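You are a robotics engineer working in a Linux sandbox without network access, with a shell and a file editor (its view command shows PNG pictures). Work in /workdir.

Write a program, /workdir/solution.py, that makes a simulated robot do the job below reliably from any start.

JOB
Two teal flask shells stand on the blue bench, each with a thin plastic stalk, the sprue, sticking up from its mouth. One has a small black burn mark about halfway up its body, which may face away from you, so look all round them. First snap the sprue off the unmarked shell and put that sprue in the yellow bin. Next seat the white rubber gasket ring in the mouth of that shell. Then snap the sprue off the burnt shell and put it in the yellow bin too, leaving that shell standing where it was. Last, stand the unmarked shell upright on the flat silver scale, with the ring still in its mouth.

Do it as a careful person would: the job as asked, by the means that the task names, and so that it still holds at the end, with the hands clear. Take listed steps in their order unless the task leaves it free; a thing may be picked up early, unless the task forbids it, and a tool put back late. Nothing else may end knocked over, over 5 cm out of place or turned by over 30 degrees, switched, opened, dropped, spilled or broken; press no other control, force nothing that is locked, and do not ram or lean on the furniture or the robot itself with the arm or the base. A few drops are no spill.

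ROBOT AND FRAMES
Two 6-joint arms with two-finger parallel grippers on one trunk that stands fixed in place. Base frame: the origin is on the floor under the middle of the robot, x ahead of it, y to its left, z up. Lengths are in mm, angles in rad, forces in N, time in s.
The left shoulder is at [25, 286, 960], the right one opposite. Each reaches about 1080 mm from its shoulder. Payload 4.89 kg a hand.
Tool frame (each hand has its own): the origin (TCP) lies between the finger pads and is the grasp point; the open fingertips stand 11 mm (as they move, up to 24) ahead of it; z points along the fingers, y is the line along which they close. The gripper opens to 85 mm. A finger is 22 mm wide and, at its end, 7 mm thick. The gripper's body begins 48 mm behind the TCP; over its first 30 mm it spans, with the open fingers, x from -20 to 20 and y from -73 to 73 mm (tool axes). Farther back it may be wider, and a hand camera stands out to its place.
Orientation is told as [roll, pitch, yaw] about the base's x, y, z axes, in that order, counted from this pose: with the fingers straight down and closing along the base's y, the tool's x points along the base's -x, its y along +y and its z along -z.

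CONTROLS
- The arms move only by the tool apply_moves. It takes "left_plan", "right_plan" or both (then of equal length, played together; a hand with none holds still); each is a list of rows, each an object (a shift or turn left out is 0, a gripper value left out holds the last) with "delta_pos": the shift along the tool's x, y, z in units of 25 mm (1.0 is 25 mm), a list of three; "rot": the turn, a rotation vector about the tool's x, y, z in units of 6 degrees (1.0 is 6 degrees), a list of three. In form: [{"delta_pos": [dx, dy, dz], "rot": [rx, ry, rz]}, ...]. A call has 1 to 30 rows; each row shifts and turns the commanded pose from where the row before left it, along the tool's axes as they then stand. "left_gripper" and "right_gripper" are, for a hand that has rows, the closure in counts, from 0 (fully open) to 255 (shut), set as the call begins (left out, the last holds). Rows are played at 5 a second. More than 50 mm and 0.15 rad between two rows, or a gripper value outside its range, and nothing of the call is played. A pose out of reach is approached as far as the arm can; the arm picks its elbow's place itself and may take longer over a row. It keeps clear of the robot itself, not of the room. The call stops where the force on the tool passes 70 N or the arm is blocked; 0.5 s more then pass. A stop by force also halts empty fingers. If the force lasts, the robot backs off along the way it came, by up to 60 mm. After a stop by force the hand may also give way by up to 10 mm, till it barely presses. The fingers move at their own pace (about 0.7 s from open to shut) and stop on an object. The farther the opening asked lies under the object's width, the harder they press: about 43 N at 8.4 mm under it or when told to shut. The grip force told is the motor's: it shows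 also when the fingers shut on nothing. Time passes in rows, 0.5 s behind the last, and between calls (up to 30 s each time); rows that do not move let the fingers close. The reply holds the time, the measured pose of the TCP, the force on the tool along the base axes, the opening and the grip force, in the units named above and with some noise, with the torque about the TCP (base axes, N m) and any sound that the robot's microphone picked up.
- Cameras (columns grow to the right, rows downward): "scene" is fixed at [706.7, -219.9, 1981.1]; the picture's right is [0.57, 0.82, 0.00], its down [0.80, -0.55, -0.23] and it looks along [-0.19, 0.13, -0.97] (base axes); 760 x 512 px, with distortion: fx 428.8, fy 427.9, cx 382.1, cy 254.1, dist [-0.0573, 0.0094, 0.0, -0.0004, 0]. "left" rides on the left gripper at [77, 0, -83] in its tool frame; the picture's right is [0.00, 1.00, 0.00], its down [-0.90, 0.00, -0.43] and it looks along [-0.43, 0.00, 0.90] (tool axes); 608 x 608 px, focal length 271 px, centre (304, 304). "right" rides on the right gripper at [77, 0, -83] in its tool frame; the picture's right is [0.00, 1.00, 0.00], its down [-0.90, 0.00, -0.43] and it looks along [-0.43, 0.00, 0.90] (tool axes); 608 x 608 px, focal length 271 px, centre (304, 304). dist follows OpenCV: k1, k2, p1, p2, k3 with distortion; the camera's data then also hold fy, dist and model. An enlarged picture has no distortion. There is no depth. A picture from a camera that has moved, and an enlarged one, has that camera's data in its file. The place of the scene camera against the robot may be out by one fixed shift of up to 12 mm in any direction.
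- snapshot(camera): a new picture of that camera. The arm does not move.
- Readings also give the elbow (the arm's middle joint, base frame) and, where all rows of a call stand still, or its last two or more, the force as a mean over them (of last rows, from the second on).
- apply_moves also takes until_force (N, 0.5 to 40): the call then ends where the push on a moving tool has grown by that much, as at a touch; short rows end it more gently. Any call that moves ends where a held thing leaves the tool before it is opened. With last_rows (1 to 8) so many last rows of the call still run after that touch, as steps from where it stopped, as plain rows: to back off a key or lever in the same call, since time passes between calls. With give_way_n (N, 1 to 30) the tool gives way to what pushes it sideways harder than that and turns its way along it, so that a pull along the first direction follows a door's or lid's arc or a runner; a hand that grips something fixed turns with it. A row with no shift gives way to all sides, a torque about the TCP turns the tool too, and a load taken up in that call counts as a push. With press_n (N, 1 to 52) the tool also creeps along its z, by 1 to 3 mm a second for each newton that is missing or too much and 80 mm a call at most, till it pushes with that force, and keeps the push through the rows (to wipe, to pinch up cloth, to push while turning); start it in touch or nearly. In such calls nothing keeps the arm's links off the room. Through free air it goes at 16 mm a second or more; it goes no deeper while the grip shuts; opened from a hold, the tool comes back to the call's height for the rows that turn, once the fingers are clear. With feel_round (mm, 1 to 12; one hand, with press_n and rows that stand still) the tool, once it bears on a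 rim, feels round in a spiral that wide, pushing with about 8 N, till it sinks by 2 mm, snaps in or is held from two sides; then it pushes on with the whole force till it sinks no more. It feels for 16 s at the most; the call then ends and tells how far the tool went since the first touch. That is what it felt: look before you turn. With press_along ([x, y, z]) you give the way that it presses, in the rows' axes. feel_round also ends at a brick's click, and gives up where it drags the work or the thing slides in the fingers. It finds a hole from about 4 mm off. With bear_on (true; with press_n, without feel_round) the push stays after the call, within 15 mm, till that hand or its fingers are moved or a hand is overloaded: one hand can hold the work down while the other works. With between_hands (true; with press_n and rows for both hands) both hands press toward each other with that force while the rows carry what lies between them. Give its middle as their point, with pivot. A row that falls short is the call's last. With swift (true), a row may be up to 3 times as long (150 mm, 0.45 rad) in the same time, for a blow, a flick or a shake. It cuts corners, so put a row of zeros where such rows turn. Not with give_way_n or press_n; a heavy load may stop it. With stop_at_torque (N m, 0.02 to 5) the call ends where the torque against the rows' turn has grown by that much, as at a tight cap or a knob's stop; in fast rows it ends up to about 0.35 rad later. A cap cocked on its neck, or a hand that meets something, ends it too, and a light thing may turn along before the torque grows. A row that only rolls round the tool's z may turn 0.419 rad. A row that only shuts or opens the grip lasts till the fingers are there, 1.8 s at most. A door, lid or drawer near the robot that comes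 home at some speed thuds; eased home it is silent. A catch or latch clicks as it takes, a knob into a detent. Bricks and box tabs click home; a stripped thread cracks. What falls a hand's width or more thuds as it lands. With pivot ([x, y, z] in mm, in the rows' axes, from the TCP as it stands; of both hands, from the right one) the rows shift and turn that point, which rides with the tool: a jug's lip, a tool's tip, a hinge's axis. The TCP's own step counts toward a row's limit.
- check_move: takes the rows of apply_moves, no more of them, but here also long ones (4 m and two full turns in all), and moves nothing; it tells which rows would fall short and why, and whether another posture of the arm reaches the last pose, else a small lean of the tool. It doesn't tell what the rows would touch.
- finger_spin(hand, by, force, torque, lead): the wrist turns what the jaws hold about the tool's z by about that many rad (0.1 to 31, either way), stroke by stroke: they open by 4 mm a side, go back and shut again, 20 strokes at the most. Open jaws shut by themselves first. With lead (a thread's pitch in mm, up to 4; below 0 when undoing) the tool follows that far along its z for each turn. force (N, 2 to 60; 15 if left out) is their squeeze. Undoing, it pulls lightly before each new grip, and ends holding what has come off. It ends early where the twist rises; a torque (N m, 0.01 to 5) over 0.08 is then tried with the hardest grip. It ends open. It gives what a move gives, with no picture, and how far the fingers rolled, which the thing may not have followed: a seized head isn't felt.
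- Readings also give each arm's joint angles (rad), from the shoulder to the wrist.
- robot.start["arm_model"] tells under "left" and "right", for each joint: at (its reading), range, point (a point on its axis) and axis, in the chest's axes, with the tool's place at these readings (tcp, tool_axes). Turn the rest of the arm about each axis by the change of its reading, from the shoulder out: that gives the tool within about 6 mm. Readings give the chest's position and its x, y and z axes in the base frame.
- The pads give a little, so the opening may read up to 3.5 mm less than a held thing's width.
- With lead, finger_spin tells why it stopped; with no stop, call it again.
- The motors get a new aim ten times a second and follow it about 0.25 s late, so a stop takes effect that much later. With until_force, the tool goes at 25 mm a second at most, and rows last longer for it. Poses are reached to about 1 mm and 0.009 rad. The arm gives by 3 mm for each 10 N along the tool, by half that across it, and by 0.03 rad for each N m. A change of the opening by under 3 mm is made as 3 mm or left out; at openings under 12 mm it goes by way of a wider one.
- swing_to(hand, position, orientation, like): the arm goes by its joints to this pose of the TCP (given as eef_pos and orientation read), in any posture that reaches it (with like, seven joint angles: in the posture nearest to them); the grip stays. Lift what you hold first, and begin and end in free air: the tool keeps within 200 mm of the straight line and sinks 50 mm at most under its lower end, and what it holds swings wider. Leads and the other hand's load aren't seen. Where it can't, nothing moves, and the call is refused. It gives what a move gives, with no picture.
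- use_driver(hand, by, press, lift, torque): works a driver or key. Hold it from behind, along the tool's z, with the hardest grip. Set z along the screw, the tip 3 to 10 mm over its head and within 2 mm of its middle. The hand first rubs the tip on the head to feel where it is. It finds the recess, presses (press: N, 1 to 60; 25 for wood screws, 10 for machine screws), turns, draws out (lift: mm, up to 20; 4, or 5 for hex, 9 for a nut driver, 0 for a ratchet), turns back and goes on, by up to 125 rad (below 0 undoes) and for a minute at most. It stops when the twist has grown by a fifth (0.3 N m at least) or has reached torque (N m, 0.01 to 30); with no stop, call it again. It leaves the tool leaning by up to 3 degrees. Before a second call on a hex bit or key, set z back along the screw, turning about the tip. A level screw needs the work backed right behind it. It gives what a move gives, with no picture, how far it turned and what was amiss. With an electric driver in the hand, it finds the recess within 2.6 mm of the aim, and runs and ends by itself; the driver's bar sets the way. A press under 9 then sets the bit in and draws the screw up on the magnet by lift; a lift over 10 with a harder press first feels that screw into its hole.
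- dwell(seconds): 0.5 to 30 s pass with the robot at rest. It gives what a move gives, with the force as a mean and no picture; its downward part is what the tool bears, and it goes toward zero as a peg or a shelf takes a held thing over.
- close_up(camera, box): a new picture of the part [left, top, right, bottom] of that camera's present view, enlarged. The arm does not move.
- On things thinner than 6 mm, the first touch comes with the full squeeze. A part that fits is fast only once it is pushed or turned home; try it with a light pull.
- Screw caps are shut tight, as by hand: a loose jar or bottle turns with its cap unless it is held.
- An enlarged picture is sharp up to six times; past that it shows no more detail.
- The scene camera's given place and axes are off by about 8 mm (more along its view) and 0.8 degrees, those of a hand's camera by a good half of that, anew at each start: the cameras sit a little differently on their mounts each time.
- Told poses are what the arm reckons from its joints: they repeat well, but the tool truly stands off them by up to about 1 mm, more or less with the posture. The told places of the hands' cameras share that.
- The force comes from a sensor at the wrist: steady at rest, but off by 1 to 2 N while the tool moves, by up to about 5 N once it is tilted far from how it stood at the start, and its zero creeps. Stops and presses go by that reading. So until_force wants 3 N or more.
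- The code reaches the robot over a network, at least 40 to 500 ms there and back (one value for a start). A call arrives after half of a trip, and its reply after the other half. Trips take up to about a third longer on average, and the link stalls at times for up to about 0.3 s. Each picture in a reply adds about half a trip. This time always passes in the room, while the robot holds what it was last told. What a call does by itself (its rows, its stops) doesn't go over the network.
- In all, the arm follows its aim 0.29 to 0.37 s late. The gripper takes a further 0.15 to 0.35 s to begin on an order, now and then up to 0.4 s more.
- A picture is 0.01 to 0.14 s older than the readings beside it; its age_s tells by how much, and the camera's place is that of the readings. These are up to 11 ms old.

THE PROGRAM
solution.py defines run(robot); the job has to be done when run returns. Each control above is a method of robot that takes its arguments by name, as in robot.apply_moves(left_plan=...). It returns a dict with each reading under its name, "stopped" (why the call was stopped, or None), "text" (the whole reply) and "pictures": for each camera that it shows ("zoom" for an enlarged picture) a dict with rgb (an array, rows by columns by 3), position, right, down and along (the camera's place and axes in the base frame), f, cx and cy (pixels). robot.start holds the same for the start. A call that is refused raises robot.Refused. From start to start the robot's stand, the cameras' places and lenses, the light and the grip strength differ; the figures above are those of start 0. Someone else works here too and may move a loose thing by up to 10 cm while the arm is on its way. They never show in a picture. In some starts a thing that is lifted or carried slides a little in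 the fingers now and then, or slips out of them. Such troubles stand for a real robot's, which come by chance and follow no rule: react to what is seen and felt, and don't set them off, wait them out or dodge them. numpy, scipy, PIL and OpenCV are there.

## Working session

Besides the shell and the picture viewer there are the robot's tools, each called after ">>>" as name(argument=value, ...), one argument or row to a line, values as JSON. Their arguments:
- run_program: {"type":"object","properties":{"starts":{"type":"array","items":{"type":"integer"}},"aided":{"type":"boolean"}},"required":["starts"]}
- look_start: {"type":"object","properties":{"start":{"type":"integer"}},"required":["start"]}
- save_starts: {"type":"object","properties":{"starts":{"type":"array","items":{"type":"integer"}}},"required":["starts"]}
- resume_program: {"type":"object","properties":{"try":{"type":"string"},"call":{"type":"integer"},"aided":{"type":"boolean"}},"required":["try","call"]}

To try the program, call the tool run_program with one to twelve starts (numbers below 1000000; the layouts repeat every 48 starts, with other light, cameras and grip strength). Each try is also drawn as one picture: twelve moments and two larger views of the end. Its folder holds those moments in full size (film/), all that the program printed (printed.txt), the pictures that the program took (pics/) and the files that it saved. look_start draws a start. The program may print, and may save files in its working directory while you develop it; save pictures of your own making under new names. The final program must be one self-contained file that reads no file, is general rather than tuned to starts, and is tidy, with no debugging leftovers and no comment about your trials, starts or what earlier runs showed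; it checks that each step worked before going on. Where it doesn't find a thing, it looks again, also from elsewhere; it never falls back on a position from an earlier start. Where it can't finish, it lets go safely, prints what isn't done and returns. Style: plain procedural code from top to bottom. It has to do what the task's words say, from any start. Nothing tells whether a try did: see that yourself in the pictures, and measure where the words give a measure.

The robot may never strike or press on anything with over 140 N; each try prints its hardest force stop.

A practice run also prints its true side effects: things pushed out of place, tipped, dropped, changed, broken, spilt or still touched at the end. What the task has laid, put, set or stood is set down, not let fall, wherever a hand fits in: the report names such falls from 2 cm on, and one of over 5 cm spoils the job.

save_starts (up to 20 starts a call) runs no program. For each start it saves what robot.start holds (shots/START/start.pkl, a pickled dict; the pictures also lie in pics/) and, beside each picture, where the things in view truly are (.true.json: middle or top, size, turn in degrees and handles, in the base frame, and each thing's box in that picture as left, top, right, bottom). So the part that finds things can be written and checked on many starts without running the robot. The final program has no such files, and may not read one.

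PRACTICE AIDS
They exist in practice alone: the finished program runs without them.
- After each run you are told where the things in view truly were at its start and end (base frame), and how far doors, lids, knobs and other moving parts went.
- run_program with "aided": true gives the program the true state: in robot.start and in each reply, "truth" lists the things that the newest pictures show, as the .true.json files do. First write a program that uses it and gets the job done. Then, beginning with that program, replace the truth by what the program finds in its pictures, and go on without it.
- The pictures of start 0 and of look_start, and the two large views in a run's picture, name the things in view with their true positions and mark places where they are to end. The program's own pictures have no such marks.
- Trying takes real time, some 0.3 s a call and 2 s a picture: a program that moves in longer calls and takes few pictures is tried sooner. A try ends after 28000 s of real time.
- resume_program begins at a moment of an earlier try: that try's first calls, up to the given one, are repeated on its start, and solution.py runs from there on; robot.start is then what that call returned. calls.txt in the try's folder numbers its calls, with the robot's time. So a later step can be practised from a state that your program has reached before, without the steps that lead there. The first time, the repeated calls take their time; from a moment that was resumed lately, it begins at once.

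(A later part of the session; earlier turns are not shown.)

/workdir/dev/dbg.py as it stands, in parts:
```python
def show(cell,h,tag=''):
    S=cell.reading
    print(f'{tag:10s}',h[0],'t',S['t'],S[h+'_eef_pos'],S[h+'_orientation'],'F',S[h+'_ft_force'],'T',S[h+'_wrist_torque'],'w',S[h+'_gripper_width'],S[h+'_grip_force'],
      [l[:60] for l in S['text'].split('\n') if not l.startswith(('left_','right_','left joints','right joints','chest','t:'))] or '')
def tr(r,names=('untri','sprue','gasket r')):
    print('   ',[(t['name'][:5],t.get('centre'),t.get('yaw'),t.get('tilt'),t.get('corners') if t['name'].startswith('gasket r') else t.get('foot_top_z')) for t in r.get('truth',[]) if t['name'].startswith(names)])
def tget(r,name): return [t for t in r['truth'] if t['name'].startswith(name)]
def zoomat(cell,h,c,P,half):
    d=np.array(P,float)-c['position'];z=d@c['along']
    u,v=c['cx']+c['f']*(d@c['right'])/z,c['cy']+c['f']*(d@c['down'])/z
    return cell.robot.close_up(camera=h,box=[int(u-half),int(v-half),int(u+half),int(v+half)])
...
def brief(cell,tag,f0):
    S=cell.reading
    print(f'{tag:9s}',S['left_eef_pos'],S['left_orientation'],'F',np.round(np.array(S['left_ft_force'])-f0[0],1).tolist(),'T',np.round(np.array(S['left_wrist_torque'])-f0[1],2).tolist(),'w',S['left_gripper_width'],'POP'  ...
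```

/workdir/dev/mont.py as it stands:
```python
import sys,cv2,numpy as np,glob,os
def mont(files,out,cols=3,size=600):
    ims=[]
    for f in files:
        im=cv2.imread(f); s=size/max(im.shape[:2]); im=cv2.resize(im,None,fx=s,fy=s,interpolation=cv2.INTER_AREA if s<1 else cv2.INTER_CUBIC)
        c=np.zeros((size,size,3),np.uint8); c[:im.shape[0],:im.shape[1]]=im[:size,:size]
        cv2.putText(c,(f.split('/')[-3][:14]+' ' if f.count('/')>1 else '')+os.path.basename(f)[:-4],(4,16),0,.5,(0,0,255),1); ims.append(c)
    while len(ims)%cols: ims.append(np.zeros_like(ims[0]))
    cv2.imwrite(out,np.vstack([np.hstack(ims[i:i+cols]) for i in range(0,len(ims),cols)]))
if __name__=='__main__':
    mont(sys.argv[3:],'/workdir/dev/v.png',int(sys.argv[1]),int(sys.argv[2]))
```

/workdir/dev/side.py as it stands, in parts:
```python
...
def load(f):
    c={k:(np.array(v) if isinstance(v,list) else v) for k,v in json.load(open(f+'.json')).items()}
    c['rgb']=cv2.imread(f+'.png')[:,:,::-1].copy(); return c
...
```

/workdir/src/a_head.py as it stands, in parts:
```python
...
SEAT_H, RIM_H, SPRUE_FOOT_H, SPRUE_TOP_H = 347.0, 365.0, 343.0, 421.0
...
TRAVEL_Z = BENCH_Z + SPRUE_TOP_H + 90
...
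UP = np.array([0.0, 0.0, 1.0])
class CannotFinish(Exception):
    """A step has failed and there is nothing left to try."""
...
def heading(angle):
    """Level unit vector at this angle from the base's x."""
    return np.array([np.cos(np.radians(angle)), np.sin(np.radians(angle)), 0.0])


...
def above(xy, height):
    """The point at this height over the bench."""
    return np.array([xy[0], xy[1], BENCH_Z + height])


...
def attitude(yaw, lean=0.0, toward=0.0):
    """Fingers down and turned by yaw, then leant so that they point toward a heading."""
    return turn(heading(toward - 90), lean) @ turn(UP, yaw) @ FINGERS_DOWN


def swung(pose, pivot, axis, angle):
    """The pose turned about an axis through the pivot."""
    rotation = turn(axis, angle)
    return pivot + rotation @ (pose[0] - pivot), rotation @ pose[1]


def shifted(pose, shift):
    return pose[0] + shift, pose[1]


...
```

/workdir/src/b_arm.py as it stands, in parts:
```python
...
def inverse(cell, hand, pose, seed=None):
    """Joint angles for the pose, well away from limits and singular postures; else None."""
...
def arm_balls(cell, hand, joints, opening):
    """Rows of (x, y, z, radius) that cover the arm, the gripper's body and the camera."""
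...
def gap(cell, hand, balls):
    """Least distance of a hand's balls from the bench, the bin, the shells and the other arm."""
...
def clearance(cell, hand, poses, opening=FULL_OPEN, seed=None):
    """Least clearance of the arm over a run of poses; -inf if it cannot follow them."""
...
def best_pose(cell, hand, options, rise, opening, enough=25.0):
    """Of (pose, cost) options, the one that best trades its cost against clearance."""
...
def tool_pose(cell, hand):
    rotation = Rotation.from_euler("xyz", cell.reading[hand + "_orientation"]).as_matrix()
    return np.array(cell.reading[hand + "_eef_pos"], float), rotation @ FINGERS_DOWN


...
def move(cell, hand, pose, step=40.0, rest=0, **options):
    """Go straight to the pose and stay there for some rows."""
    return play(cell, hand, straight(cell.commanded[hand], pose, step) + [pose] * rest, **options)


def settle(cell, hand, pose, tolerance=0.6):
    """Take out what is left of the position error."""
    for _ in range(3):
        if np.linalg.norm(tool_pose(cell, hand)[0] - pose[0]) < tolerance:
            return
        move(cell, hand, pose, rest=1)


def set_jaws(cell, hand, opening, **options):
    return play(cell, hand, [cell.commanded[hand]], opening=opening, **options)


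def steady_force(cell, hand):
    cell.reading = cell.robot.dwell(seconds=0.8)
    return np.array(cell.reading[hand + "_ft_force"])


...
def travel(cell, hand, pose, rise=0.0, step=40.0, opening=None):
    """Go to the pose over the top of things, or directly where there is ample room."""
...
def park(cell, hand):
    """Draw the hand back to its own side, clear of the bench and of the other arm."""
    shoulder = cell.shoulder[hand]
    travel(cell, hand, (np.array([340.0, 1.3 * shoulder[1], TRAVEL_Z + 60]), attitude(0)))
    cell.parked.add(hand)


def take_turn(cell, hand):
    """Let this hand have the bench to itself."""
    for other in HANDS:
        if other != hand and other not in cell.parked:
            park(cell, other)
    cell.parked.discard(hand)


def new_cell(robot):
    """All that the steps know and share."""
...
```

```bash
cd /workdir && python3 - <<'E'
import json,glob
for n in sorted(int(f.split('/')[1]) for f in glob.glob('shots/*')):
    if n<28: continue
    T={}
    for c in ('scene','left','right'):
        for t in json.load(open(f'shots/{n}/pics/000_{c}.true.json'))['things']:
            T.setdefault(t['name'],t)
    g=lambda k:(T[k]['centre'][:2],T[k].get('yaw')) if k in T else None
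    print(n,g('untrimmed flask shell'),g('flask shell with a black burn mark'),g('sample bin'),g('gasket ring'),g('bench scale'))
E
time python3 dev/t1.py
```

```text
28 ([635.0, 226.0], -90.0) ([635.0, -274.0], -90.0) ([630.0, 0.0], 0.0) ([700.0, 450.0], None) ([890.0, -140.0], -90.0)
29 ([635.0, 126.0], -90.0) ([635.0, -374.0], -90.0) ([630.0, -100.0], 0.0) ([700.0, 350.0], None) ([890.0, -240.0], -90.0)
30 ([585.0, 176.0], -90.0) ([585.0, -324.0], -90.0) ([580.0, -50.0], 0.0) ([650.0, 400.0], None) ([840.0, -190.0], -90.0)
31 ([635.0, 176.0], -90.0) ([635.0, -324.0], -90.0) ([630.0, -50.0], 0.0) ([700.0, 400.0], None) ([890.0, -190.0], -90.0)
32 ([635.0, 226.0], -90.0) ([635.0, -274.0], -90.0) ([630.0, 0.0], 0.0) ([700.0, 450.0], None) ([890.0, -140.0], -90.0)
33 ([635.0, 126.0], -90.0) ([635.0, -374.0], -90.0) ([630.0, -100.0], 0.0) ([700.0, 350.0], None) ([890.0, -240.0], -90.0)
34 ([585.0, 176.0], -90.0) ([585.0, -324.0], -90.0) ([580.0, -50.0], 0.0) ([650.0, 400.0], None) ([840.0, -190.0], -90.0)
35 ([635.0, 176.0], -90.0) ([635.0, -324.0], -90.0) ([630.0, -50.0], 0.0) ([700.0, 400.0], None) ([890.0, -190.0], -90.0)
36 ([635.0, 226.0], -90.0) ([635.0, -274.0], -90.0) ([630.0, 0.0], 0.0) ([700.0, 450.0], None) ([890.0, -140.0], -90.0)
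37 ([635.0, 126.0], -90.0) ([635.0, -374.0], -90.0) ([630.0, -100.0], 0.0) ([700.0, 350.0], None) ([890.0, -240.0], -90.0)
38 ([635.0, 176.0], -90.0) ([635.0, -324.0], -90.0) ([630.0, -50.0], 0.0) ([700.0, 400.0], None) ([890.0, -190.0], -90.0)
39 ([635.0, 226.0], -90.0) ([635.0, -274.0], -90.0) ([630.0, 0.0], 0.0) ([700.0, 450.0], None) ([890.0, -140.0], -90.0)
40 ([635.0, 126.0], -90.0) ([635.0, -374.0], -90.0) ([630.0, -100.0], 0.0) ([700.0, 350.0], None) ([890.0, -240.0], -90.0)
41 ([635.0, 176.0], -90.0) ([635.0, -324.0], -90.0) ([630.0, -50.0], 0.0) ([700.0, 400.0], None) ([890.0, -190.0], -90.0)
42 ([635.0, 226.0], -90.0) ([635.0, -274.0], -90.0) ([630.0, 0.0], 0.0) ([700.0, 450.0], None) ([890.0, -140.0], -90.0)
43 ([635.0, 126.0], -90.0) ([635.0, -374.0], -90.0) ([630.0, -100.0], 0.0) ([700.0, 350.0], None) ([890.0, -240.0], -90.0)
44 ([635.0, 176.0], -90.0) ([635.0, -324.0], -90.0) ([630.0, -50.0], 0.0) ([700.0, 400.0], None) ([890.0, -190.0], -90.0)
45 ([635.0, 226.0], -90.0) ([635.0, -274.0], -90.0) ([630.0, 0.0], 0.0) ([700.0, 450.0], None) ([890.0, -140.0], -90.0)
46 ([635.0, 126.0], -90.0) ([635.0, -374.0], -90.0) ([630.0, -100.0], 0.0) ([700.0, 350.0], None) ([890.0, -240.0], -90.0)
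47 ([635.0, 126.0], -90.0) ([635.0, -374.0], -90.0) ([630.0, -100.0], 0.0) ([700.0, 350.0], None) ([890.0, -240.0], -90.0)
48 ([585.0, 126.0], -90.0) ([585.0, -374.0], -90.0) ([580.0, -100.0], 0.0) ([650.0, 350.0], None) ([840.0, -240.0], -90.0)
49 ([585.0, 176.0], -90.0) ([585.0, -324.0], -90.0) ([580.0, -50.0], 0.0) ([650.0, 400.0], None) ([840.0, -190.0], -90.0)
101 ([585.0, 126.0], -90.0) ([585.0, -374.0], -90.0) ([580.0, -100.0], 0.0) ([650.0, 350.0], None) ([840.0, -240.0], -90.0)
777 ([635.0, 126.0], -90.0) ([635.0, -374.0], -90.0) ([630.0, -100.0], 0.0) ([700.0, 350.0], None) ([890.0, -240.0], -90.0)
5003 ([585.0, 176.0], -90.0) ([585.0, -324.0], -90.0) ([580.0, -50.0], 0.0) ([650.0, 400.0], None) ([840.0, -190.0], -90.0)
90210 ([635.0, 226.0], -90.0) ([635.0, -274.0], -90.0) ([630.0, 0.0], 0.0) ([700.0, 450.0], None) ([890.0, -140.0], -90.0)
314159 ([635.0, 126.0], -90.0) ([635.0, -374.0], -90.0) ([630.0, -100.0], 0.0) ([700.0, 350.0], None) ([890.0, -240.0], -90.0)
999983 ([635.0, 126.0], -90.0) ([635.0, -374.0], -90.0) ([630.0, -100.0], 0.0) ([700.0, 350.0], None) ([890.0, -240.0], -90.0)
0 0 [585. 150.] hold [(12, 10), (12, 15), (11, 20), (11, 25), (11, 30), (11, 35), (7, 45)]
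    sprue [[(24, 0, -15, 0), (24, 0, -30, 0)], [(24, 0, -45, 180), (24, 0, 45, 180)]]
    sprue [[(24, 15, 15, 0), (24, 15, 0, 0)], [(24, 15, 0, 180), (24, 15, 45, 180)]]
    sprue [[(24, 25, -90, 0), (24, 25, 90, 0)], [(24, 25, 45, 180), (24, 25, -30, 180)]]
    sprue [[(24, 35, -90, 0), (24, 35, 75, 0)], [(24, 35, -30, 180), (24, 35, 75, 180)]]
    sprue [[(24, 45, -90, 0), (24, 45, -75, 0)], [(24, 45, -30, 180), (24, 45, 0, 180)]]
0 0 [ 585. -350.] hold [(12, 10), (12, 15), (11, 20), (11, 25), (11, 30), (11, 35), (11, 45)]
    sprue [[], []]
    sprue [[], []]
    sprue [[], []]
    sprue [[(24, 35, -45, 0), (24, 35, -60, 0)], [(24, 35, -60, 180), (24, 35, -30, 180)]]
    sprue [[(24, 45, -45, 0), (24, 45, -60, 0)], [(24, 45, -60, 180), (24, 45, -30, 180)]]
  bin 0 0 [(12, 60, 0, -45, 30, 90), (12, 60, 0, -135, 30, 90), (12, 30, 0, -135, 20, 90), (12, 30, 0, -45, 20, 90), (12, 30, 30, 180, 20, 90)]
  bin 35 0 [(8, 60, -30, 180, 20, 0), (8, 30, -30, 180, 20, 0), (8, -60, -30, 180, 20, 0), (8, 0, -30, 180, 20, 0), (8, -30, -30, 180, 20, 0)]
  bin 35 180 [(21, 60, -30, 0, 30, 0), (21, 30, -30, 0, 30, 0), (21, 0, -30, 0, 30, 0), (21, -30, -30, 0, 30, 0), (21, -60, -30, 0, 30, 0)]
  bin 45 180 [(25, 60, -30, 0, 30, 0), (25, 30, -30, 0, 30, 0), (25, 0, -30, 0, 30, 0), (25, -30, -30, 0, 30, 0), (25, -60, -30, 0, 30, 0)]
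50 0 [635. 150.] hold [(12, 10), (12, 15), (11, 20), (11, 25), (11, 30), (11, 35), (11, 45)]
    sprue [[(24, 0, -15, 0), (24, 0, -30, 0)], [(24, 0, 60, 180), (24, 0, -45, 180)]]
    sprue [[(24, 15, -15, 0), (24, 15, 0, 0)], [(24, 15, -90, 180), (24, 15, 0, 180)]]
    sprue [[(24, 25, -75, 0), (24, 25, 60, 0)], [(24, 25, -30, 180), (24, 25, -60, 180)]]
    sprue [[(24, 35, 60, 0), (24, 35, 45, 0)], [(24, 35, -30, 180), (24, 35, 45, 180)]]
    sprue [[(24, 45, -90, 0), (24, 45, -75, 0)], [(24, 45, -30, 180), (24, 45, 0, 180)]]
50 0 [ 635. -350.] hold [(12, 10), (12, 15), (11, 20), (11, 25), (11, 30), (11, 35), (11, 45)]
    sprue [[], []]
    sprue [[], []]
    sprue [[], []]
    sprue [[(24, 35, -45, 0), (24, 35, -60, 0)], [(24, 35, -60, 180), (24, 35, -30, 180)]]
    sprue [[(24, 45, -45, 0), (24, 45, -60, 0)], [(24, 45, -30, 180), (24, 45, -60, 180)]]
50 100 [635. 250.] hold [(12, 10), (12, 15), (11, 20), (11, 25), (11, 30), (11, 35), (-13, 45)]
    sprue [[(24, 0, -15, 0), (24, 0, 0, 0)], [(24, 0, -45, 180), (24, 0, 60, 180)]]
    sprue [[(24, 15, 45, 0), (24, 15, 30, 0)], [(24, 15, 45, 180), (24, 15, -90, 180)]]
    sprue [[(24, 25, -90, 0), (24, 25, -60, 0)], [(24, 25, 30, 180), (24, 25, -60, 180)]]
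    sprue [[(24, 35, 75, 0), (24, 35, -90, 0)], [(24, 35, 90, 180), (24, 35, 60, 180)]]
    sprue [[(24, 45, -75, 0), (24, 45, -60, 0)], [(24, 45, -90, 180), (24, 45, 15, 180)]]
50 100 [ 635. -250.] hold [(12, 10), (12, 15), (11, 20), (11, 25), (11, 30), (10, 35), (11, 45)]
    sprue [[], []]
    sprue [[], []]
    sprue [[(24, 25, -45, 0), (24, 25, -90, 0)], [(24, 25, -15, 180), (24, 25, -30, 180)]]
    sprue [[(24, 35, -45, 0), (24, 35, -60, 0)], [(24, 35, -60, 180), (24, 35, -75, 180)]]
    sprue [[(24, 45, -45, 0), (24, 45, -60, 0)], [(24, 45, -60, 180), (24, 45, -75, 180)]]
  bin 0 0 [(17, 0, -15, 180, 10, 60), (16, 0, 30, 180, 20, 30), (16, 0, -15, 0, 10, 60), (15, 30, 0, 180, 20, 60), (14, 0, -30, 0, 10, 90)]
  bin 35 0 [(8, 30, -30, 180, 20, 0), (8, 0, -30, 180, 20, 0), (8, -30, -30, 180, 20, 0), (8, -60, -30, 180, 20, 0), (8, 60, -30, 180, 20, 0)]
  bin 35 180 [(21, 60, -30, 0, 30, 0), (21, 30, -30, 0, 30, 0), (21, 0, -30, 0, 30, 0), (21, -30, -30, 0, 30, 0), (21, -60, -30, 0, 30, 0)]
  bin 45 180 [(25, 30, -30, 0, 30, 0), (25, 0, -30, 0, 30, 0), (25, -30, -30, 0, 30, 0), (25, -60, -30, 0, 30, 0), (25, 60, -30, 0, 30, 0)]
real	1m32.131s
user	1m14.732s
sys	0m0.346s
```

```bash
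cd /workdir && cat > dev/t2.py <<'E'
import pickle,time,sys
exec(open('/workdir/src/a_head.py').read());exec(open('/workdir/src/b_arm.py').read())
np.set_printoptions(suppress=True,precision=2,linewidth=200)
st=pickle.load(open('/workdir/shots/0/start.pkl','rb'))
cell=new_cell(SimpleNamespace(start=st))
def stand(h,pose,w=85): cell.standing[h]=arm_balls(cell,h,inverse(cell,h,pose),w)
def parkd(h): stand(h,(np.array([340.0, 1.3 * cell.shoulder[h][1], TRAVEL_Z + 60]), attitude(0)))
def why(h,pose,w):
    b=arm_balls(cell,h,inverse(cell,h,pose),w); g=[gap(cell,h,b[i:i+1]) for i in range(len(b))]; i=int(np.argmin(g)); return i,b[i].round().tolist()
h=sys.argv[1]
for dx,dy in ((0,0),(50,100)):
    cell.shells=[SimpleNamespace(xy=np.array([585.+dx,y+dy]),spout=90,has_sprue=y<0) for y in (150,-350)]
    cell.bin=SimpleNamespace(xy=np.array([580.+dx,-100+dy]),yaw=90)
    parkd('left');parkd('right')
    for L,fl in ((0,0),(35,0),(35,180),(45,180)):
        foot=attitude(fl,L,0).T@[0,0,-73]
        res=[]
        for along,across,yaw,lean,toward in itertools.product((-50,0,50),(-35,0,35),range(-135,181,45),(0,15,30),(-90,-45,0,45,90)):
            if lean==0 and toward: continue
            R=attitude(yaw,lean,toward); p=above(cell.bin.xy+[across,along],4)-R@foot
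            if abs(p[0]-cell.bin.xy[0])>50 or abs(p[1]-cell.bin.xy[1])>90 or p[2]<750: continue
            res.append((clearance(cell,h,[(p,R)],15),along,across,yaw,lean,toward,p[2]-724,(p,R)))
        res.sort(key=lambda r:-r[0])
        print('  bin',L,fl,[tuple(int(v) for v in r[:7]) for r in res[:4]],why(h,res[0][7],15))
E
(python3 dev/t2.py left > /tmp/l.txt &  python3 dev/t2.py right > /tmp/r.txt; wait); cat /tmp/l.txt; echo; cat /tmp/r.txt
```

```text
  bin 0 0 [(12, 0, 0, -135, 15, 90, 70), (12, 0, 0, -45, 15, 90, 70), (12, 50, 0, -45, 30, 90, 63), (12, 50, 0, -135, 30, 90, 63)] (23, [612.0, -165.0, 846.0, 22.0])
  bin 35 0 [(1, 0, 0, 0, 30, 0, 72), (0, 0, 0, 90, 15, 90, 68), (0, 50, 0, 90, 30, 90, 72), (-2, 0, 0, 180, 15, 90, 57)] (28, [486.0, -100.0, 860.0, 24.0])
  bin 35 180 [(5, 50, -35, -135, 30, 90, 66), (4, 50, 35, -45, 30, 90, 66), (3, 0, 0, 180, 30, 0, 72), (3, 0, -35, -135, 15, 90, 65)] (9, [595.0, -3.0, 1035.0, 44.0])
  bin 45 180 [(10, -50, -35, -135, 15, 90, 59), (10, -50, 35, -45, 15, 90, 59), (7, 0, 35, -45, 30, 90, 62), (7, 0, -35, -135, 30, 90, 62)] (27, [636.0, -97.0, 878.0, 24.0])
  bin 0 0 [(16, 0, 0, 180, 15, 45, 70), (12, 0, 0, -135, 15, 90, 70), (12, 50, 0, -135, 30, 90, 63), (12, 50, 0, -45, 30, 90, 63)] (22, [603.0, -27.0, 867.0, 28.0])
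  bin 35 0 [(0, 0, 0, 0, 30, 0, 72), (0, 0, 35, 180, 15, 45, 50), (0, 0, 0, 90, 15, 90, 68), (0, 0, -35, 0, 15, 0, 68)] (28, [536.0, 0.0, 860.0, 24.0])
  bin 35 180 [(17, 50, 0, 180, 30, 45, 66), (14, -50, 35, -135, 30, 0, 66), (14, 0, 35, 135, 30, 0, 66), (10, 0, -35, 180, 15, 45, 65)] (21, [611.0, -11.0, 882.0, 42.0])
  bin 45 180 [(9, 0, 0, 180, 30, 0, 70), (9, -50, 35, -45, 15, 90, 59), (9, -50, -35, -135, 15, 90, 59), (8, 50, 0, 180, 30, 45, 62)] (21, [596.0, 0.0, 885.0, 42.0])

  bin 0 0 [(17, 0, 35, 180, 15, -45, 70), (16, 0, 0, 180, 15, -45, 70), (13, -50, 0, 180, 15, -45, 70), (10, -50, 0, 0, 15, -45, 70)] (24, [591.0, -31.0, 846.0, 22.0])
  bin 35 0 [(8, 0, -35, 0, 15, 0, 68), (0, 0, 0, 0, 30, 0, 72), (0, -50, 35, 180, 15, -45, 50), (0, 0, 35, 180, 15, 45, 50)] (27, [474.0, -100.0, 853.0, 24.0])
  bin 35 180 [(18, 0, 35, 180, 30, 0, 72), (18, 0, 0, 180, 15, -45, 65), (17, -50, 0, 180, 30, -45, 66), (16, 0, -35, 180, 15, -45, 65)] (9, [473.0, -268.0, 959.0, 44.0])
  bin 45 180 [(17, -50, 0, 180, 30, -45, 62), (11, 0, 0, 180, 15, -45, 59), (10, 0, -35, 180, 15, 0, 63), (9, 0, 35, 45, 15, -90, 59)] (27, [652.0, -94.0, 886.0, 24.0])
  bin 0 0 [(17, 0, 35, 180, 15, -45, 70), (16, 0, 0, 180, 15, -45, 70), (10, 50, 35, 135, 15, 0, 70), (10, 0, 0, 0, 15, -45, 70)] (24, [641.0, 69.0, 846.0, 22.0])
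  bin 35 0 [(0, 0, 0, 0, 30, 0, 72), (0, 0, 35, 180, 15, -45, 50), (0, 0, -35, 0, 15, 0, 68), (0, 0, 0, -90, 15, -90, 68)] (28, [536.0, -0.0, 860.0, 24.0])
  bin 35 180 [(17, -50, 0, 180, 30, -45, 66), (16, 0, -35, 180, 15, -45, 65), (14, 0, 0, 180, 15, -45, 65), (14, 50, 35, 135, 30, 0, 66)] (21, [611.0, 11.0, 882.0, 42.0])
  bin 45 180 [(17, -50, 0, 180, 30, -45, 62), (10, 0, 0, 180, 15, -45, 59), (9, 0, 0, 180, 30, 0, 70), (9, -50, 35, 45, 30, -90, 62)] (27, [702.0, 6.0, 886.0, 24.0])
```

```bash
cd /workdir && cat > dev/t3.py <<'E'
exec(open('/workdir/dev/t2.py').read().split("h=sys.argv")[0])
from scipy.optimize import minimize
h=sys.argv[1]
rng=np.random.default_rng(0)
for dx,dy in ((0,0),(50,0),(0,50),(50,100)):
    cell.shells=[SimpleNamespace(xy=np.array([585.+dx,y+dy]),spout=90,has_sprue=y<0) for y in (150,-350)]
    cell.bin=SimpleNamespace(xy=np.array([580.+dx,-100+dy]),yaw=90)
    parkd('left');parkd('right')
    for L,fl in ((0,0),(35,180)):
        foot=attitude(fl,L,0).T@[0,0,-69]+[0,0,14]
        def pose(v):
            R=attitude(v[2],np.hypot(v[3],v[4]),np.degrees(np.arctan2(v[4],v[3]))); return above(cell.bin.xy+v[:2],4)-R@foot,R
        def f(v):
            p,R=pose(v)
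            return -max(-50,min(clearance(cell,h,[(p,R)],15),70-26-abs(v[0])+15,112-26-abs(v[1])+15,62-abs(p[0]-cell.bin.xy[0])))
        out=[]
        for yaw in (0,-60,-120,180,120,60):
            c=[np.array([rng.uniform(-30,30),rng.uniform(-60,60),yaw+rng.uniform(-30,30),rng.uniform(-10,30),rng.uniform(-30,30)]) for _ in range(40)]
            v=min(c,key=f)
            r=minimize(f,v,method='Nelder-Mead',options=dict(maxfev=200,initial_simplex=np.vstack([v,v+np.diag([10,20,15,8,8])])))
            out.append((round(-r.fun),r.x.round().astype(int).tolist()))
        print(dx,dy,L,sorted(out,reverse=True)[:3])
E
(python3 dev/t3.py left > /tmp/l.txt &  python3 dev/t3.py right > /tmp/r.txt; wait); cat /tmp/l.txt; echo; cat /tmp/r.txt
```

```text
0 0 0 [(32, [-27, 31, -18, -12, 18]), (29, [-27, 27, -18, -11, 16]), (28, [-4, 20, -15, -6, 15])]
0 0 35 [(31, [11, 32, -19, -13, 23]), (31, [11, 20, -17, -12, 19]), (30, [12, 31, -20, -12, 25])]
50 0 0 [(31, [-28, 38, -18, -12, 19]), (28, [-6, 29, -12, -8, 17]), (27, [1, 16, -6, -7, 13])]
50 0 35 [(30, [11, 7, -20, -12, 15]), (24, [-21, 25, -157, 10, 28]), (23, [33, 15, 4, -11, 14])]
0 50 0 [(32, [-27, 32, -14, -13, 17]), (31, [-28, 41, -16, -13, 20]), (26, [-28, -2, -25, -12, 8])]
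0 50 35 [(33, [7, 19, -16, -14, 18]), (29, [19, 9, -12, -12, 14]), (25, [-24, 20, -154, 7, 27])]
50 100 0 [(28, [-13, 11, -7, -12, 11]), (23, [-17, 15, 2, 2, 10]), (22, [-9, 46, 183, 6, 16])]
50 100 35 [(32, [-2, 8, -15, -18, 13]), (30, [14, 24, -18, -12, 23]), (28, [23, 8, -171, 26, 11])]

0 0 0 [(32, [-21, -17, 20, -10, -13]), (30, [29, -17, 164, 11, -13]), (30, [20, -22, 180, 13, -14])]
0 0 35 [(33, [15, -24, 183, 21, -14]), (33, [3, -10, 14, -16, -13]), (30, [6, 4, 20, -14, -11])]
50 0 0 [(33, [26, -31, 162, 12, -15]), (27, [-6, 8, 30, -3, -7]), (27, [-6, 7, 28, -3, -7])]
50 0 35 [(33, [3, -36, 11, -16, -18]), (32, [-10, -47, 162, 13, -20]), (29, [-19, -46, 164, 11, -19])]
0 50 0 [(32, [-25, -23, 18, -11, -14]), (32, [-27, -40, 16, -13, -17]), (31, [23, -37, 167, 12, -18])]
0 50 35 [(34, [5, -18, 14, -15, -16]), (33, [0, -20, 9, -17, -15]), (33, [-4, -18, 165, 16, -17])]
50 100 0 [(32, [-21, -20, 20, -9, -14]), (31, [-24, -45, 19, -11, -18]), (30, [19, -33, 166, 11, -17])]
50 100 35 [(31, [11, -13, 12, -13, -15]), (30, [27, -19, 184, 26, -12]), (27, [21, 15, 26, -7, -10])]
```

```bash
cd /workdir && cat > dev/e9.py <<'E'
def grip_handle(cell, shell):
    options=[((above(shell.xy-118*heading(shell.spout)[:2],258),attitude(shell.spout,lean,shell.spout)),abs(lean-22)*.1) for lean in (15,22,30)]
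    hold=options[1][0]
    travel(cell,'right',shifted(hold,-70*hold[1][:,2]),opening=55)
    move(cell,'right',hold,step=20); settle(cell,'right',hold); set_jaws(cell,'right',0); show(cell,'right','hold')
    return hold
def trim(cell,shell):
    h='left'
    contact=above(shell.xy,412)
    opts=[]
    for lean,toward in [(0,-90),(0,-45)]+list(itertools.product((20,35,45),(-75,-60,-45,-30))):
        R=attitude(toward+180,lean,toward); opts.append(((contact-14*R[:,2],R),lean*.2))
    take_turn(cell,'left')
    g=best_pose(cell,h,opts,60,30,enough=20)
    travel(cell,h,shifted(g,70*UP),opening=30)
    cell.parked.discard('right')
    hold=grip_handle(cell,shell)
    move(cell,h,shifted(g,30*UP)); settle(cell,h,shifted(g,30*UP)); move(cell,h,g,step=15); set_jaws(cell,h,0)
    f0=steady_force(cell,h),np.array(cell.reading['left_wrist_torque']); show(cell,h,'grip')
    p=cell.commanded[h]; foot=above(shell.xy,SPRUE_FOOT_H)
    axis=np.cross(UP,g[1][:,1])
    for k in range(1,9):
        t,_=move(cell,h,shifted(swung(p,foot,axis,min(k,3)*.8),2*k*UP),rest=2,in_touch=True); brief(cell,f'{k}',f0)
        if 'pop' in t: break
    else: raise CannotFinish('no pop')
    shell.has_sprue=False
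    move(cell,h,shifted(g,45*UP),step=15); show(cell,h,'lift')
    set_jaws(cell,'right',55); move(cell,'right',shifted(hold,-70*hold[1][:,2]),step=25); park(cell,'right')
    tr(cell.robot.snapshot(camera=h),('untri','flask','sprue'))
    tip=g[1].T@(foot-g[0])
    opts=[]
    for along,across,yaw,toward in itertools.product((-30,0,30),(-25,-10,10,25),(-15,15,165,195),(60,120,-60,-120)):
        R=attitude(yaw,22,toward); pos=above(cell.bin.xy+[across,along],4)-R@tip
        if abs(pos[0]-cell.bin.xy[0])<55: opts.append(((pos,R),abs(across)*.1+abs(along)*.03))
    pose=best_pose(cell,h,opts,130,15); print('bin pose',pose[0].round(),clearance(cell,h,[pose],15))
    travel(cell,h,shifted(pose,140*UP),step=30); cell.robot.snapshot(camera=h)
    move(cell,h,shifted(pose,25*UP),step=25); settle(cell,h,shifted(pose,25*UP))
    _,st=move(cell,h,shifted(pose,-10*UP),step=3,until_force=3); show(cell,h,'touch'); tr(cell.robot.snapshot(camera=h),('sprue','sample'))
    set_jaws(cell,h,22); show(cell,h,'open');  move(cell,h,shifted(pose,140*UP),step=25); show(cell,h,'out'); tr(cell.robot.snapshot(camera=h),('sprue','sample'))
def setup(robot):
    cell=new_cell(robot); st=robot.start
    A=SimpleNamespace(xy=np.array(tget(st,'untri')[0]['centre'][:2])+[0,24],spout=90,has_sprue=True)
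    B=SimpleNamespace(xy=np.array(tget(st,'flask')[0]['centre'][:2])+[0,24],spout=90,has_sprue=True)
    cell.shells=[A,B]; cell.bin=SimpleNamespace(xy=np.array(tget(st,'sample')[0]['centre'][:2]),yaw=90)
    return cell,A,B
def run(robot):
    cell,A,B=setup(robot); st=robot.start
    ring=np.array(tget(st,'gasket r')[0]['centre'][:2]); scale=np.array(tget(st,'bench sc')[0]['centre'][:2])
    trim(cell,A)
    h='left'
    g=(above(ring,25),attitude(90))
    travel(cell,h,shifted(g,30*UP),opening=22); settle(cell,h,shifted(g,30*UP))
    move(cell,h,g,step=10); settle(cell,h,g); show(cell,h,'in ring')
    for w in (31,34,37):
        set_jaws(cell,h,w); show(cell,h,'w'); r=robot.snapshot(camera=h); tr(r,('gasket r',)); zoomat(cell,h,r['pictures'][h],above(ring,3),110)
    m=(above(A.xy,347+25),attitude(90))
    travel(cell,h,shifted(m,35*UP),step=25); settle(cell,h,shifted(m,35*UP)); r=robot.snapshot(camera=h); tr(r); zoomat(cell,h,r['pictures'][h],above(A.xy,375),110)
    move(cell,h,shifted(m,-10*UP),step=2,until_force=4); show(cell,h,'touch'); r=robot.snapshot(camera=h); tr(r); zoomat(cell,h,r['pictures'][h],above(A.xy,355),110)
    move(cell,h,tool_pose(cell,h),rest=1); set_jaws(cell,h,24); move(cell,h,shifted(m,20*UP)); show(cell,h,'up'); r=robot.snapshot(camera=h); tr(r); zoomat(cell,h,r['pictures'][h],above(A.xy,355),110)
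    move(cell,h,(above(A.xy+[0,77],460),attitude(90))); r=robot.snapshot(camera=h); tr(r); zoomat(cell,h,r['pictures'][h],above(A.xy,347),80)
    trim(cell,B)
E
cat src/a_head.py src/b_arm.py dev/dbg.py dev/e9.py > solution.py
```

```text
(no output)
```

>>> run_program(
  starts=[0],
  aided=true,
)

```text
start 0: the program ran to its end; ended at 178 s after 98 calls; force stops 0; side effects: none; picture: runs/013_start0/film.png
truly, at the start (base frame, mm): untrimmed flask shell middle [585.0, 126.0, 903.0], turned -90.0 degrees; sprue middle [585.0, 150.0, 1102.0], turned -90.0 degrees; sample bin middle [580.0, -100.0, 782.0], turned 0.0 degrees; gasket ring middle [650.0, 350.0, 723.0]; shell top [585.0, 150.0, 1067.0], turned -90.0 degrees; flask shell with a black burn mark middle [585.0, -374.0, 903.0], turned -90.0 degrees; sprue middle [585.0, -350.0, 1102.0], turned -90.0 degrees; bench scale middle [840.0, -240.0, 729.0], turned -90.0 degrees
truly, at the end (base frame, mm): untrimmed flask shell middle [584.0, 125.0, 903.0], turned -90.0 degrees; sprue middle [548.0, -117.0, 727.0], turned 176.0 degrees; sample bin middle [580.0, -100.0, 782.0], turned 0.0 degrees; gasket ring middle [585.0, 150.0, 1080.0]; shell top [585.0, 149.0, 1067.0], turned -90.0 degrees; flask shell with a black burn mark middle [585.0, -375.0, 903.0], turned -90.0 degrees; sprue middle [554.0, -82.0, 733.0], turned 147.0 degrees; bench scale middle [840.0, -240.0, 729.0], turned -90.0 degrees; pliers middle [822.0, -83.0, 728.0], turned 5.0 degrees; bench scale tare button middle [754.0, -295.0, 739.0], slid to -0.0 (shut 0.0, open 2.0); gasket tray middle [815.0, 120.0, 731.0], turned -90.0 degrees; stop button of the foil press middle [938.0, -70.0, 785.0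], slid to -0.0 (shut 0.0, open 6.0); stamp button of the foil press middle [938.0, -5.0, 785.0], slid to -0.0 (shut 0.0, open 6.0); dwell switch of the foil press middle [934.0, 65.0, 785.0], turned to 0.0 degrees (shut 0.0, open 90.0)
truly, parts that move: stamp button of the foil press slides from 0 (shut) to 6 (open) mm: -0 at the start, -0 to -0 on the way, -0 at the end; dwell switch of the foil press turns from 0 (shut) to 90 (open) degrees: 0 at the start, 0 to 0 on the way, 0 at the end; stop button of the foil press slides from 0 (shut) to 6 (open) mm: -0 at the start, -0 to -0 on the way, -0 at the end; heat switch of the foil press turns from 0 (shut) to 90 (open) degrees: 90 at the start, 90 to 90 on the way, 90 at the end; power switch of the foil press turns from 0 (shut) to 90 (open) degrees: 90 at the start, 90 to 90 on the way, 90 at the end; bench scale tare button slides from 0 (shut) to 2 (open) mm: -0 at the start, -0 to -0 on the way, -0 at the end
2, 0.0] T [-0.01, -0.15, -0.03] w 23.5 0.1 
    [('untri', [584.0, 125.0, 903.0], -90.0, 0, [720.0, 1085.0]), ('sprue', [548.0, -117.0, 727.0], 176.0, 90, [723.0, 732.0]), ('gaske', [585.0, 150.0, 1080.0], None, None, [[612.0, 167.0, 1083.0], [569.0, 177.0, 1081.0], [558.0, 134.0, 1078.0], [602.0, 123.0, 1079.0]]), ('sprue', [585.0, -350.0, 1102.0], -90.0, 0, [1062.0, 1141.0])]
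    [('untri', [584.0, 125.0, 903.0], -90.0, 0, [720.0, 1085.0]), ('sprue', [548.0, -117.0, 727.0], 176.0, 90, [723.0, 732.0]), ('gaske', [585.0, 150.0, 1080.0], None, None, [[612.0, 167.0, 1083.0], [569.0, 177.0, 1081.0], [558.0, 134.0, 1078.0], [602.0, 123.0, 1079.0]]), ('sprue', [585.0, -350.0, 1102.0], -90.0, 0, [1062.0, 1141.0])]
hold       r t 131.0 [585.7, -467.5, 977.5] [0.003, -0.381, 1.576] F [-1.2, -0.9, 0.6] T [0.11, -0.15, -0.05] w 26.0 42.9 
grip       l t 137.9 [582.5, -341.5, 1143.8] [0.002, 0.609, 1.831] F [-0.4, 0.6, -0.1] T [-0.2, 0.08, -0.13] w 6.8 42.6 
1         [582.0, -342.1, 1144.5] [-0.01, 0.607, 1.824] F [1.3, 0.5, -2.9] T [0.06, 0.18, -0.05] w 6.8 
2         [580.7, -342.4, 1145.1] [-0.024, 0.61, 1.815] F [0.5, -1.3, -5.3] T [0.13, 0.22, 0.01] w 6.8 
3         [579.0, -343.0, 1147.7] [-0.054, 0.611, 1.806] F [0.6, 0.4, -0.3] T [0.03, -0.05, 0.04] w 6.8 POP
lift       l t 145.5 [583.5, -342.2, 1187.6] [-0.003, 0.612, 1.829] F [1.2, 1.4, -0.8] T [-0.25, 0.13, -0.18] w 6.8 41.9 
    [('untri', [584.0, 125.0, 903.0], -90.0, 0, [720.0, 1085.0]), ('sprue', [548.0, -117.0, 727.0], 176.0, 90, [723.0, 732.0]), ('flask', [585.0, -375.0, 903.0], -90.0, 0, [720.0, 1085.0]), ('sprue', [587.0, -351.0, 1146.0], -90.0, 0, [1106.0, 1185.0])]
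bin pose [566. -84. 800.] 28.222211329822017
touch      l t 173.4 [565.8, -84.7, 806.7] [0.275, 0.267, -0.223] F [-1.7, 0.2, 0.1] T [0.06, -0.21, -0.04] w 6.8 41.6 ['stopped in row 8 (left hand): the force on the tool changed ']
    [('sprue', [548.0, -117.0, 727.0], 176.0, 90, [723.0, 732.0]), ('sampl', [580.0, -100.0, 782.0], 0.0, 0, [720.0, 845.0]), ('sprue', [575.0, -75.0, 765.0], 143.0, 24, [722.0, 808.0])]
open       l t 175.3 [565.8, -84.6, 806.6] [0.276, 0.267, -0.222] F [-1.5, 0.2, -0.1] T [0.03, -0.24, -0.05] w 22.0 0.0 
out        l t 177.4 [565.7, -84.6, 939.6] [0.274, 0.267, -0.223] F [-0.9, -0.2, -0.5] T [0.11, -0.12, -0.05] w 22.0 0.0 
    [('sprue', [548.0, -117.0, 727.0], 176.0, 90, [723.0, 732.0]), ('sampl', [580.0, -100.0, 782.0], 0.0, 0, [720.0, 845.0]), ('sprue', [554.0, -82.0, 733.0], 147.0, 80, [723.0, 744.0])]
```

```bash
cd /workdir && cut -c1-420 runs/013_start0/printed.txt | head -40; ls runs/013_start0/pics/*.png; python3 dev/mont.py 4 400 runs/013_start0/pics/*zoom.png
```

```text
hold       r t 20.8 [584.5, 32.3, 977.1] [0.0, -0.38, 1.572] F [-1.1, -1.0, 0.2] T [0.09, -0.12, -0.06] w 26.0 42.8 
grip       l t 26.6 [584.9, 149.9, 1146.2] [-0.002, 0.0, 1.571] F [-1.2, 0.6, -0.1] T [-0.07, -0.03, -0.02] w 6.8 42.2 
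1         [584.0, 149.6, 1146.8] [-0.011, -0.002, 1.571] F [0.0, -0.6, -3.7] T [0.22, 0.08, 0.03] w 6.8 
2         [582.5, 149.7, 1148.4] [-0.024, 0.0, 1.571] F [0.2, -2.7, -4.9] T [0.19, 0.09, 0.01] w 6.8 
3         [581.5, 150.0, 1152.6] [-0.046, 0.003, 1.571] F [1.0, 0.1, -0.8] T [-0.01, -0.01, -0.01] w 6.8 POP
lift       l t 32.5 [585.1, 150.0, 1190.7] [0.002, 0.001, 1.571] F [-0.6, -0.2, -0.6] T [0.03, -0.08, -0.03] w 6.8 41.7 
    [('untri', [584.0, 125.0, 903.0], -90.0, 0, [720.0, 1085.0]), ('sprue', [586.0, 150.0, 1146.0], -90.0, 0, [1107.0, 1186.0]), ('flask', [585.0, -374.0, 903.0], -90.0, 0, [720.0, 1085.0]), ('sprue', [585.0, -350.0, 1102.0], -90.0, 0, [1062.0, 1141.0])]
bin pose [571. -97. 801.] 28.243309020831212
touch      l t 59.8 [570.5, -97.2, 807.7] [0.276, 0.267, -0.229] F [-0.8, -0.1, 0.7] T [0.01, -0.11, -0.03] w 6.8 42.2 ['stopped in row 8 (left hand): the force on the tool changed ']
    [('sprue', [562.0, -82.0, 766.0], 167.0, 22, [722.0, 811.0]), ('sampl', [580.0, -100.0, 782.0], 0.0, 0, [720.0, 845.0]), ('sprue', [585.0, -350.0, 1102.0], -90.0, 0, [1062.0, 1141.0])]
open       l t 61.7 [570.5, -97.2, 807.7] [0.276, 0.267, -0.229] F [-0.6, -0.1, 0.2] T [0.04, -0.11, -0.04] w 22.0 0.1 
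out        l t 63.8 [570.1, -96.8, 940.9] [0.276, 0.267, -0.231] F [-0.8, 0.1, -0.9] T [0.06, -0.08, -0.04] w 22.0 0.0 
    [('sprue', [548.0, -117.0, 727.0], 176.0, 90, [723.0, 732.0]), ('sampl', [580.0, -100.0, 782.0], 0.0, 0, [720.0, 845.0]), ('sprue', [585.0, -350.0, 1102.0], -90.0, 0, [1062.0, 1141.0])]
in ring    l t 82.5 [650.1, 349.4, 744.1] [0.0, 0.002, 1.566] F [-1.0, 0.5, -0.6] T [-0.08, -0.14, -0.01] w 22.0 0.1 
w          l t 83.8 [650.1, 349.4, 744.2] [0.0, 0.002, 1.566] F [-1.3, 0.5, -0.2] T [-0.06, -0.17, -0.01] w 30.8 0.1 
    [('gaske', [650.0, 350.0, 723.0], None, None, [[679.0, 363.0, 723.0], [637.0, 378.0, 724.0], [622.0, 336.0, 723.0], [664.0, 321.0, 723.0]])]
w          l t 86.3 [650.1, 349.4, 744.2] [0.0, 0.002, 1.566] F [-1.1, 0.2, -0.5] T [-0.03, -0.15, -0.01] w 34.1 0.1 
    [('gaske', [651.0, 350.0, 724.0], None, None, [[679.0, 363.0, 724.0], [637.0, 378.0, 724.0], [621.0, 336.0, 723.0], [664.0, 322.0, 723.0]])]
w          l t 88.8 [650.1, 349.4, 744.2] [0.0, 0.002, 1.566] F [-1.0, 0.4, -0.5] T [-0.06, -0.15, -0.01] w 36.7 0.1 
    [('gaske', [651.0, 350.0, 724.0], None, None, [[676.0, 330.0, 724.0], [676.0, 370.0, 724.0], [625.0, 370.0, 724.0], [625.0, 330.0, 724.0]])]
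    [('untri', [584.0, 125.0, 903.0], -90.0, 0, [720.0, 1085.0]), ('sprue', [548.0, -117.0, 727.0], 176.0, 90, [723.0, 732.0]), ('gaske', [586.0, 150.0, 1106.0], None, None, [[611.0, 130.0, 1106.0], [610.0, 170.0, 1106.0], [560.0, 170.0, 1106.0], [560.0, 130.0, 1106.0]]), ('sprue', [585.0, -350.0, 1102.0], -90.0, 0, [1062.0, 1141.0])]
touch      l t 106.1 [585.2, 150.0, 1102.7] [-0.002, -0.002, 1.574] F [-1.4, 0.0, 1.1] T [0.01, -0.13, -0.02] w 36.7 0.0 ['stopped in row 16 (left hand): the force on the tool changed']
    [('untri', [585.0, 125.0, 903.0], -90.0, 0, [720.0, 1085.0]), ('sprue', [548.0, -117.0, 727.0], 176.0, 90, [723.0, 732.0]), ('gaske', [586.0, 151.0, 1082.0], None, None, [[611.0, 131.0, 1081.0], [610.0, 171.0, 1083.0], [561.0, 171.0, 1083.0], [561.0, 130.0, 1081.0]]), ('sprue', [585.0, -350.0, 1102.0], -90.0, 0, [1062.0, 1141.0])]
up         l t 110.7 [584.8, 150.0, 1111.6] [0.0, -0.002, 1.574] F [-0.9, 0.2, 0.0] T [-0.01, -0.15, -0.03] w 23.5 0.1 
    [('untri', [584.0, 125.0, 903.0], -90.0, 0, [720.0, 1085.0]), ('sprue', [548.0, -117.0, 727.0], 176.0, 90, [723.0, 732.0]), ('gaske', [585.0, 150.0, 1080.0], None, None, [[612.0, 167.0, 1083.0], [569.0, 177.0, 1081.0], [558.0, 134.0, 1078.0], [602.0, 123.0, 1079.0]]), ('sprue', [585.0, -350.0, 1102.0], -90.0, 0, [1062.0, 1141.0])]
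    [('untri', [584.0, 125.0, 903.0], -90.0, 0, [720.0, 1085.0]), ('sprue', [548.0, -117.0, 727.0], 176.0, 90, [723.0, 732.0]), ('gaske', [585.0, 150.0, 1080.0], None, None, [[612.0, 167.0, 1083.0], [569.0, 177.0, 1081.0], [558.0, 134.0, 1078.0], [602.0, 123.0, 1079.0]]), ('sprue', [585.0, -350.0, 1102.0], -90.0, 0, [1062.0, 1141.0])]
hold       r t 131.0 [585.7, -467.5, 977.5] [0.003, -0.381, 1.576] F [-1.2, -0.9, 0.6] T [0.11, -0.15, -0.05] w 26.0 42.9 
grip       l t 137.9 [582.5, -341.5, 1143.8] [0.002, 0.609, 1.831] F [-0.4, 0.6, -0.1] T [-0.2, 0.08, -0.13] w 6.8 42.6 
1         [582.0, -342.1, 1144.5] [-0.01, 0.607, 1.824] F [1.3, 0.5, -2.9] T [0.06, 0.18, -0.05] w 6.8 
2         [580.7, -342.4, 1145.1] [-0.024, 0.61, 1.815] F [0.5, -1.3, -5.3] T [0.13, 0.22, 0.01] w 6.8 
3         [579.0, -343.0, 1147.7] [-0.054, 0.611, 1.806] F [0.6, 0.4, -0.3] T [0.03, -0.05, 0.04] w 6.8 POP
lift       l t 145.5 [583.5, -342.2, 1187.6] [-0.003, 0.612, 1.829] F [1.2, 1.4, -0.8] T [-0.25, 0.13, -0.18] w 6.8 41.9 
    [('untri', [584.0, 125.0, 903.0], -90.0, 0, [720.0, 1085.0]), ('sprue', [548.0, -117.0, 727.0], 176.0, 90, [723.0, 732.0]), ('flask', [585.0, -375.0, 903.0], -90.0, 0, [720.0, 1085.0]), ('sprue', [587.0, -351.0, 1146.0], -90.0, 0, [1106.0, 1185.0])]
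bin pose [566. -84. 800.] 28.222211329822017
touch      l t 173.4 [565.8, -84.7, 806.7] [0.275, 0.267, -0.223] F [-1.7, 0.2, 0.1] T [0.06, -0.21, -0.04] w 6.8 41.6 ['stopped in row 8 (left hand): the force on the tool changed ']
    [('sprue', [548.0, -117.0, 727.0], 176.0, 90, [723.0, 732.0]), ('sampl', [580.0, -100.0, 782.0], 0.0, 0, [720.0, 845.0]), ('sprue', [575.0, -75.0, 765.0], 143.0, 24, [722.0, 808.0])]
open       l t 175.3 [565.8, -84.6, 806.6] [0.276, 0.267, -0.222] F [-1.5, 0.2, -0.1] T [0.03, -0.24, -0.05] w 22.0 0.0 
out        l t 177.4 [565.7, -84.6, 939.6] [0.274, 0.267, -0.223] F [-0.9, -0.2, -0.5] T [0.11, -0.12, -0.05] w 22.0 0.0 
    [('sprue', [548.0, -117.0, 727.0], 176.0, 90, [723.0, 732.0]), ('sampl', [580.0, -100.0, 782.0], 0.0, 0, [720.0, 845.0]), ('sprue', [554.0, -82.0, 733.0], 147.0, 80, [723.0, 744.0])]
runs/013_start0/pics/000_left.png
runs/013_start0/pics/000_right.png
runs/013_start0/pics/000_scene.png
runs/013_start0/pics/026_left.png
runs/013_start0/pics/030_left.png
runs/013_start0/pics/036_left.png
runs/013_start0/pics/040_left.png
runs/013_start0/pics/054_left.png
runs/013_start0/pics/055_zoom.png
runs/013_start0/pics/057_left.png
runs/013_start0/pics/058_zoom.png
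runs/013_start0/pics/061_left.png
runs/013_start0/pics/062_zoom.png
runs/013_start0/pics/068_left.png
runs/013_start0/pics/069_zoom.png
runs/013_start0/pics/072_left.png
runs/013_start0/pics/073_zoom.png
runs/013_start0/pics/078_left.png
runs/013_start0/pics/079_zoom.png
runs/013_start0/pics/081_left.png
runs/013_start0/pics/082_zoom.png
runs/013_start0/pics/107_left.png
runs/013_start0/pics/111_left.png
runs/013_start0/pics/118_left.png
runs/013_start0/pics/121_left.png
```

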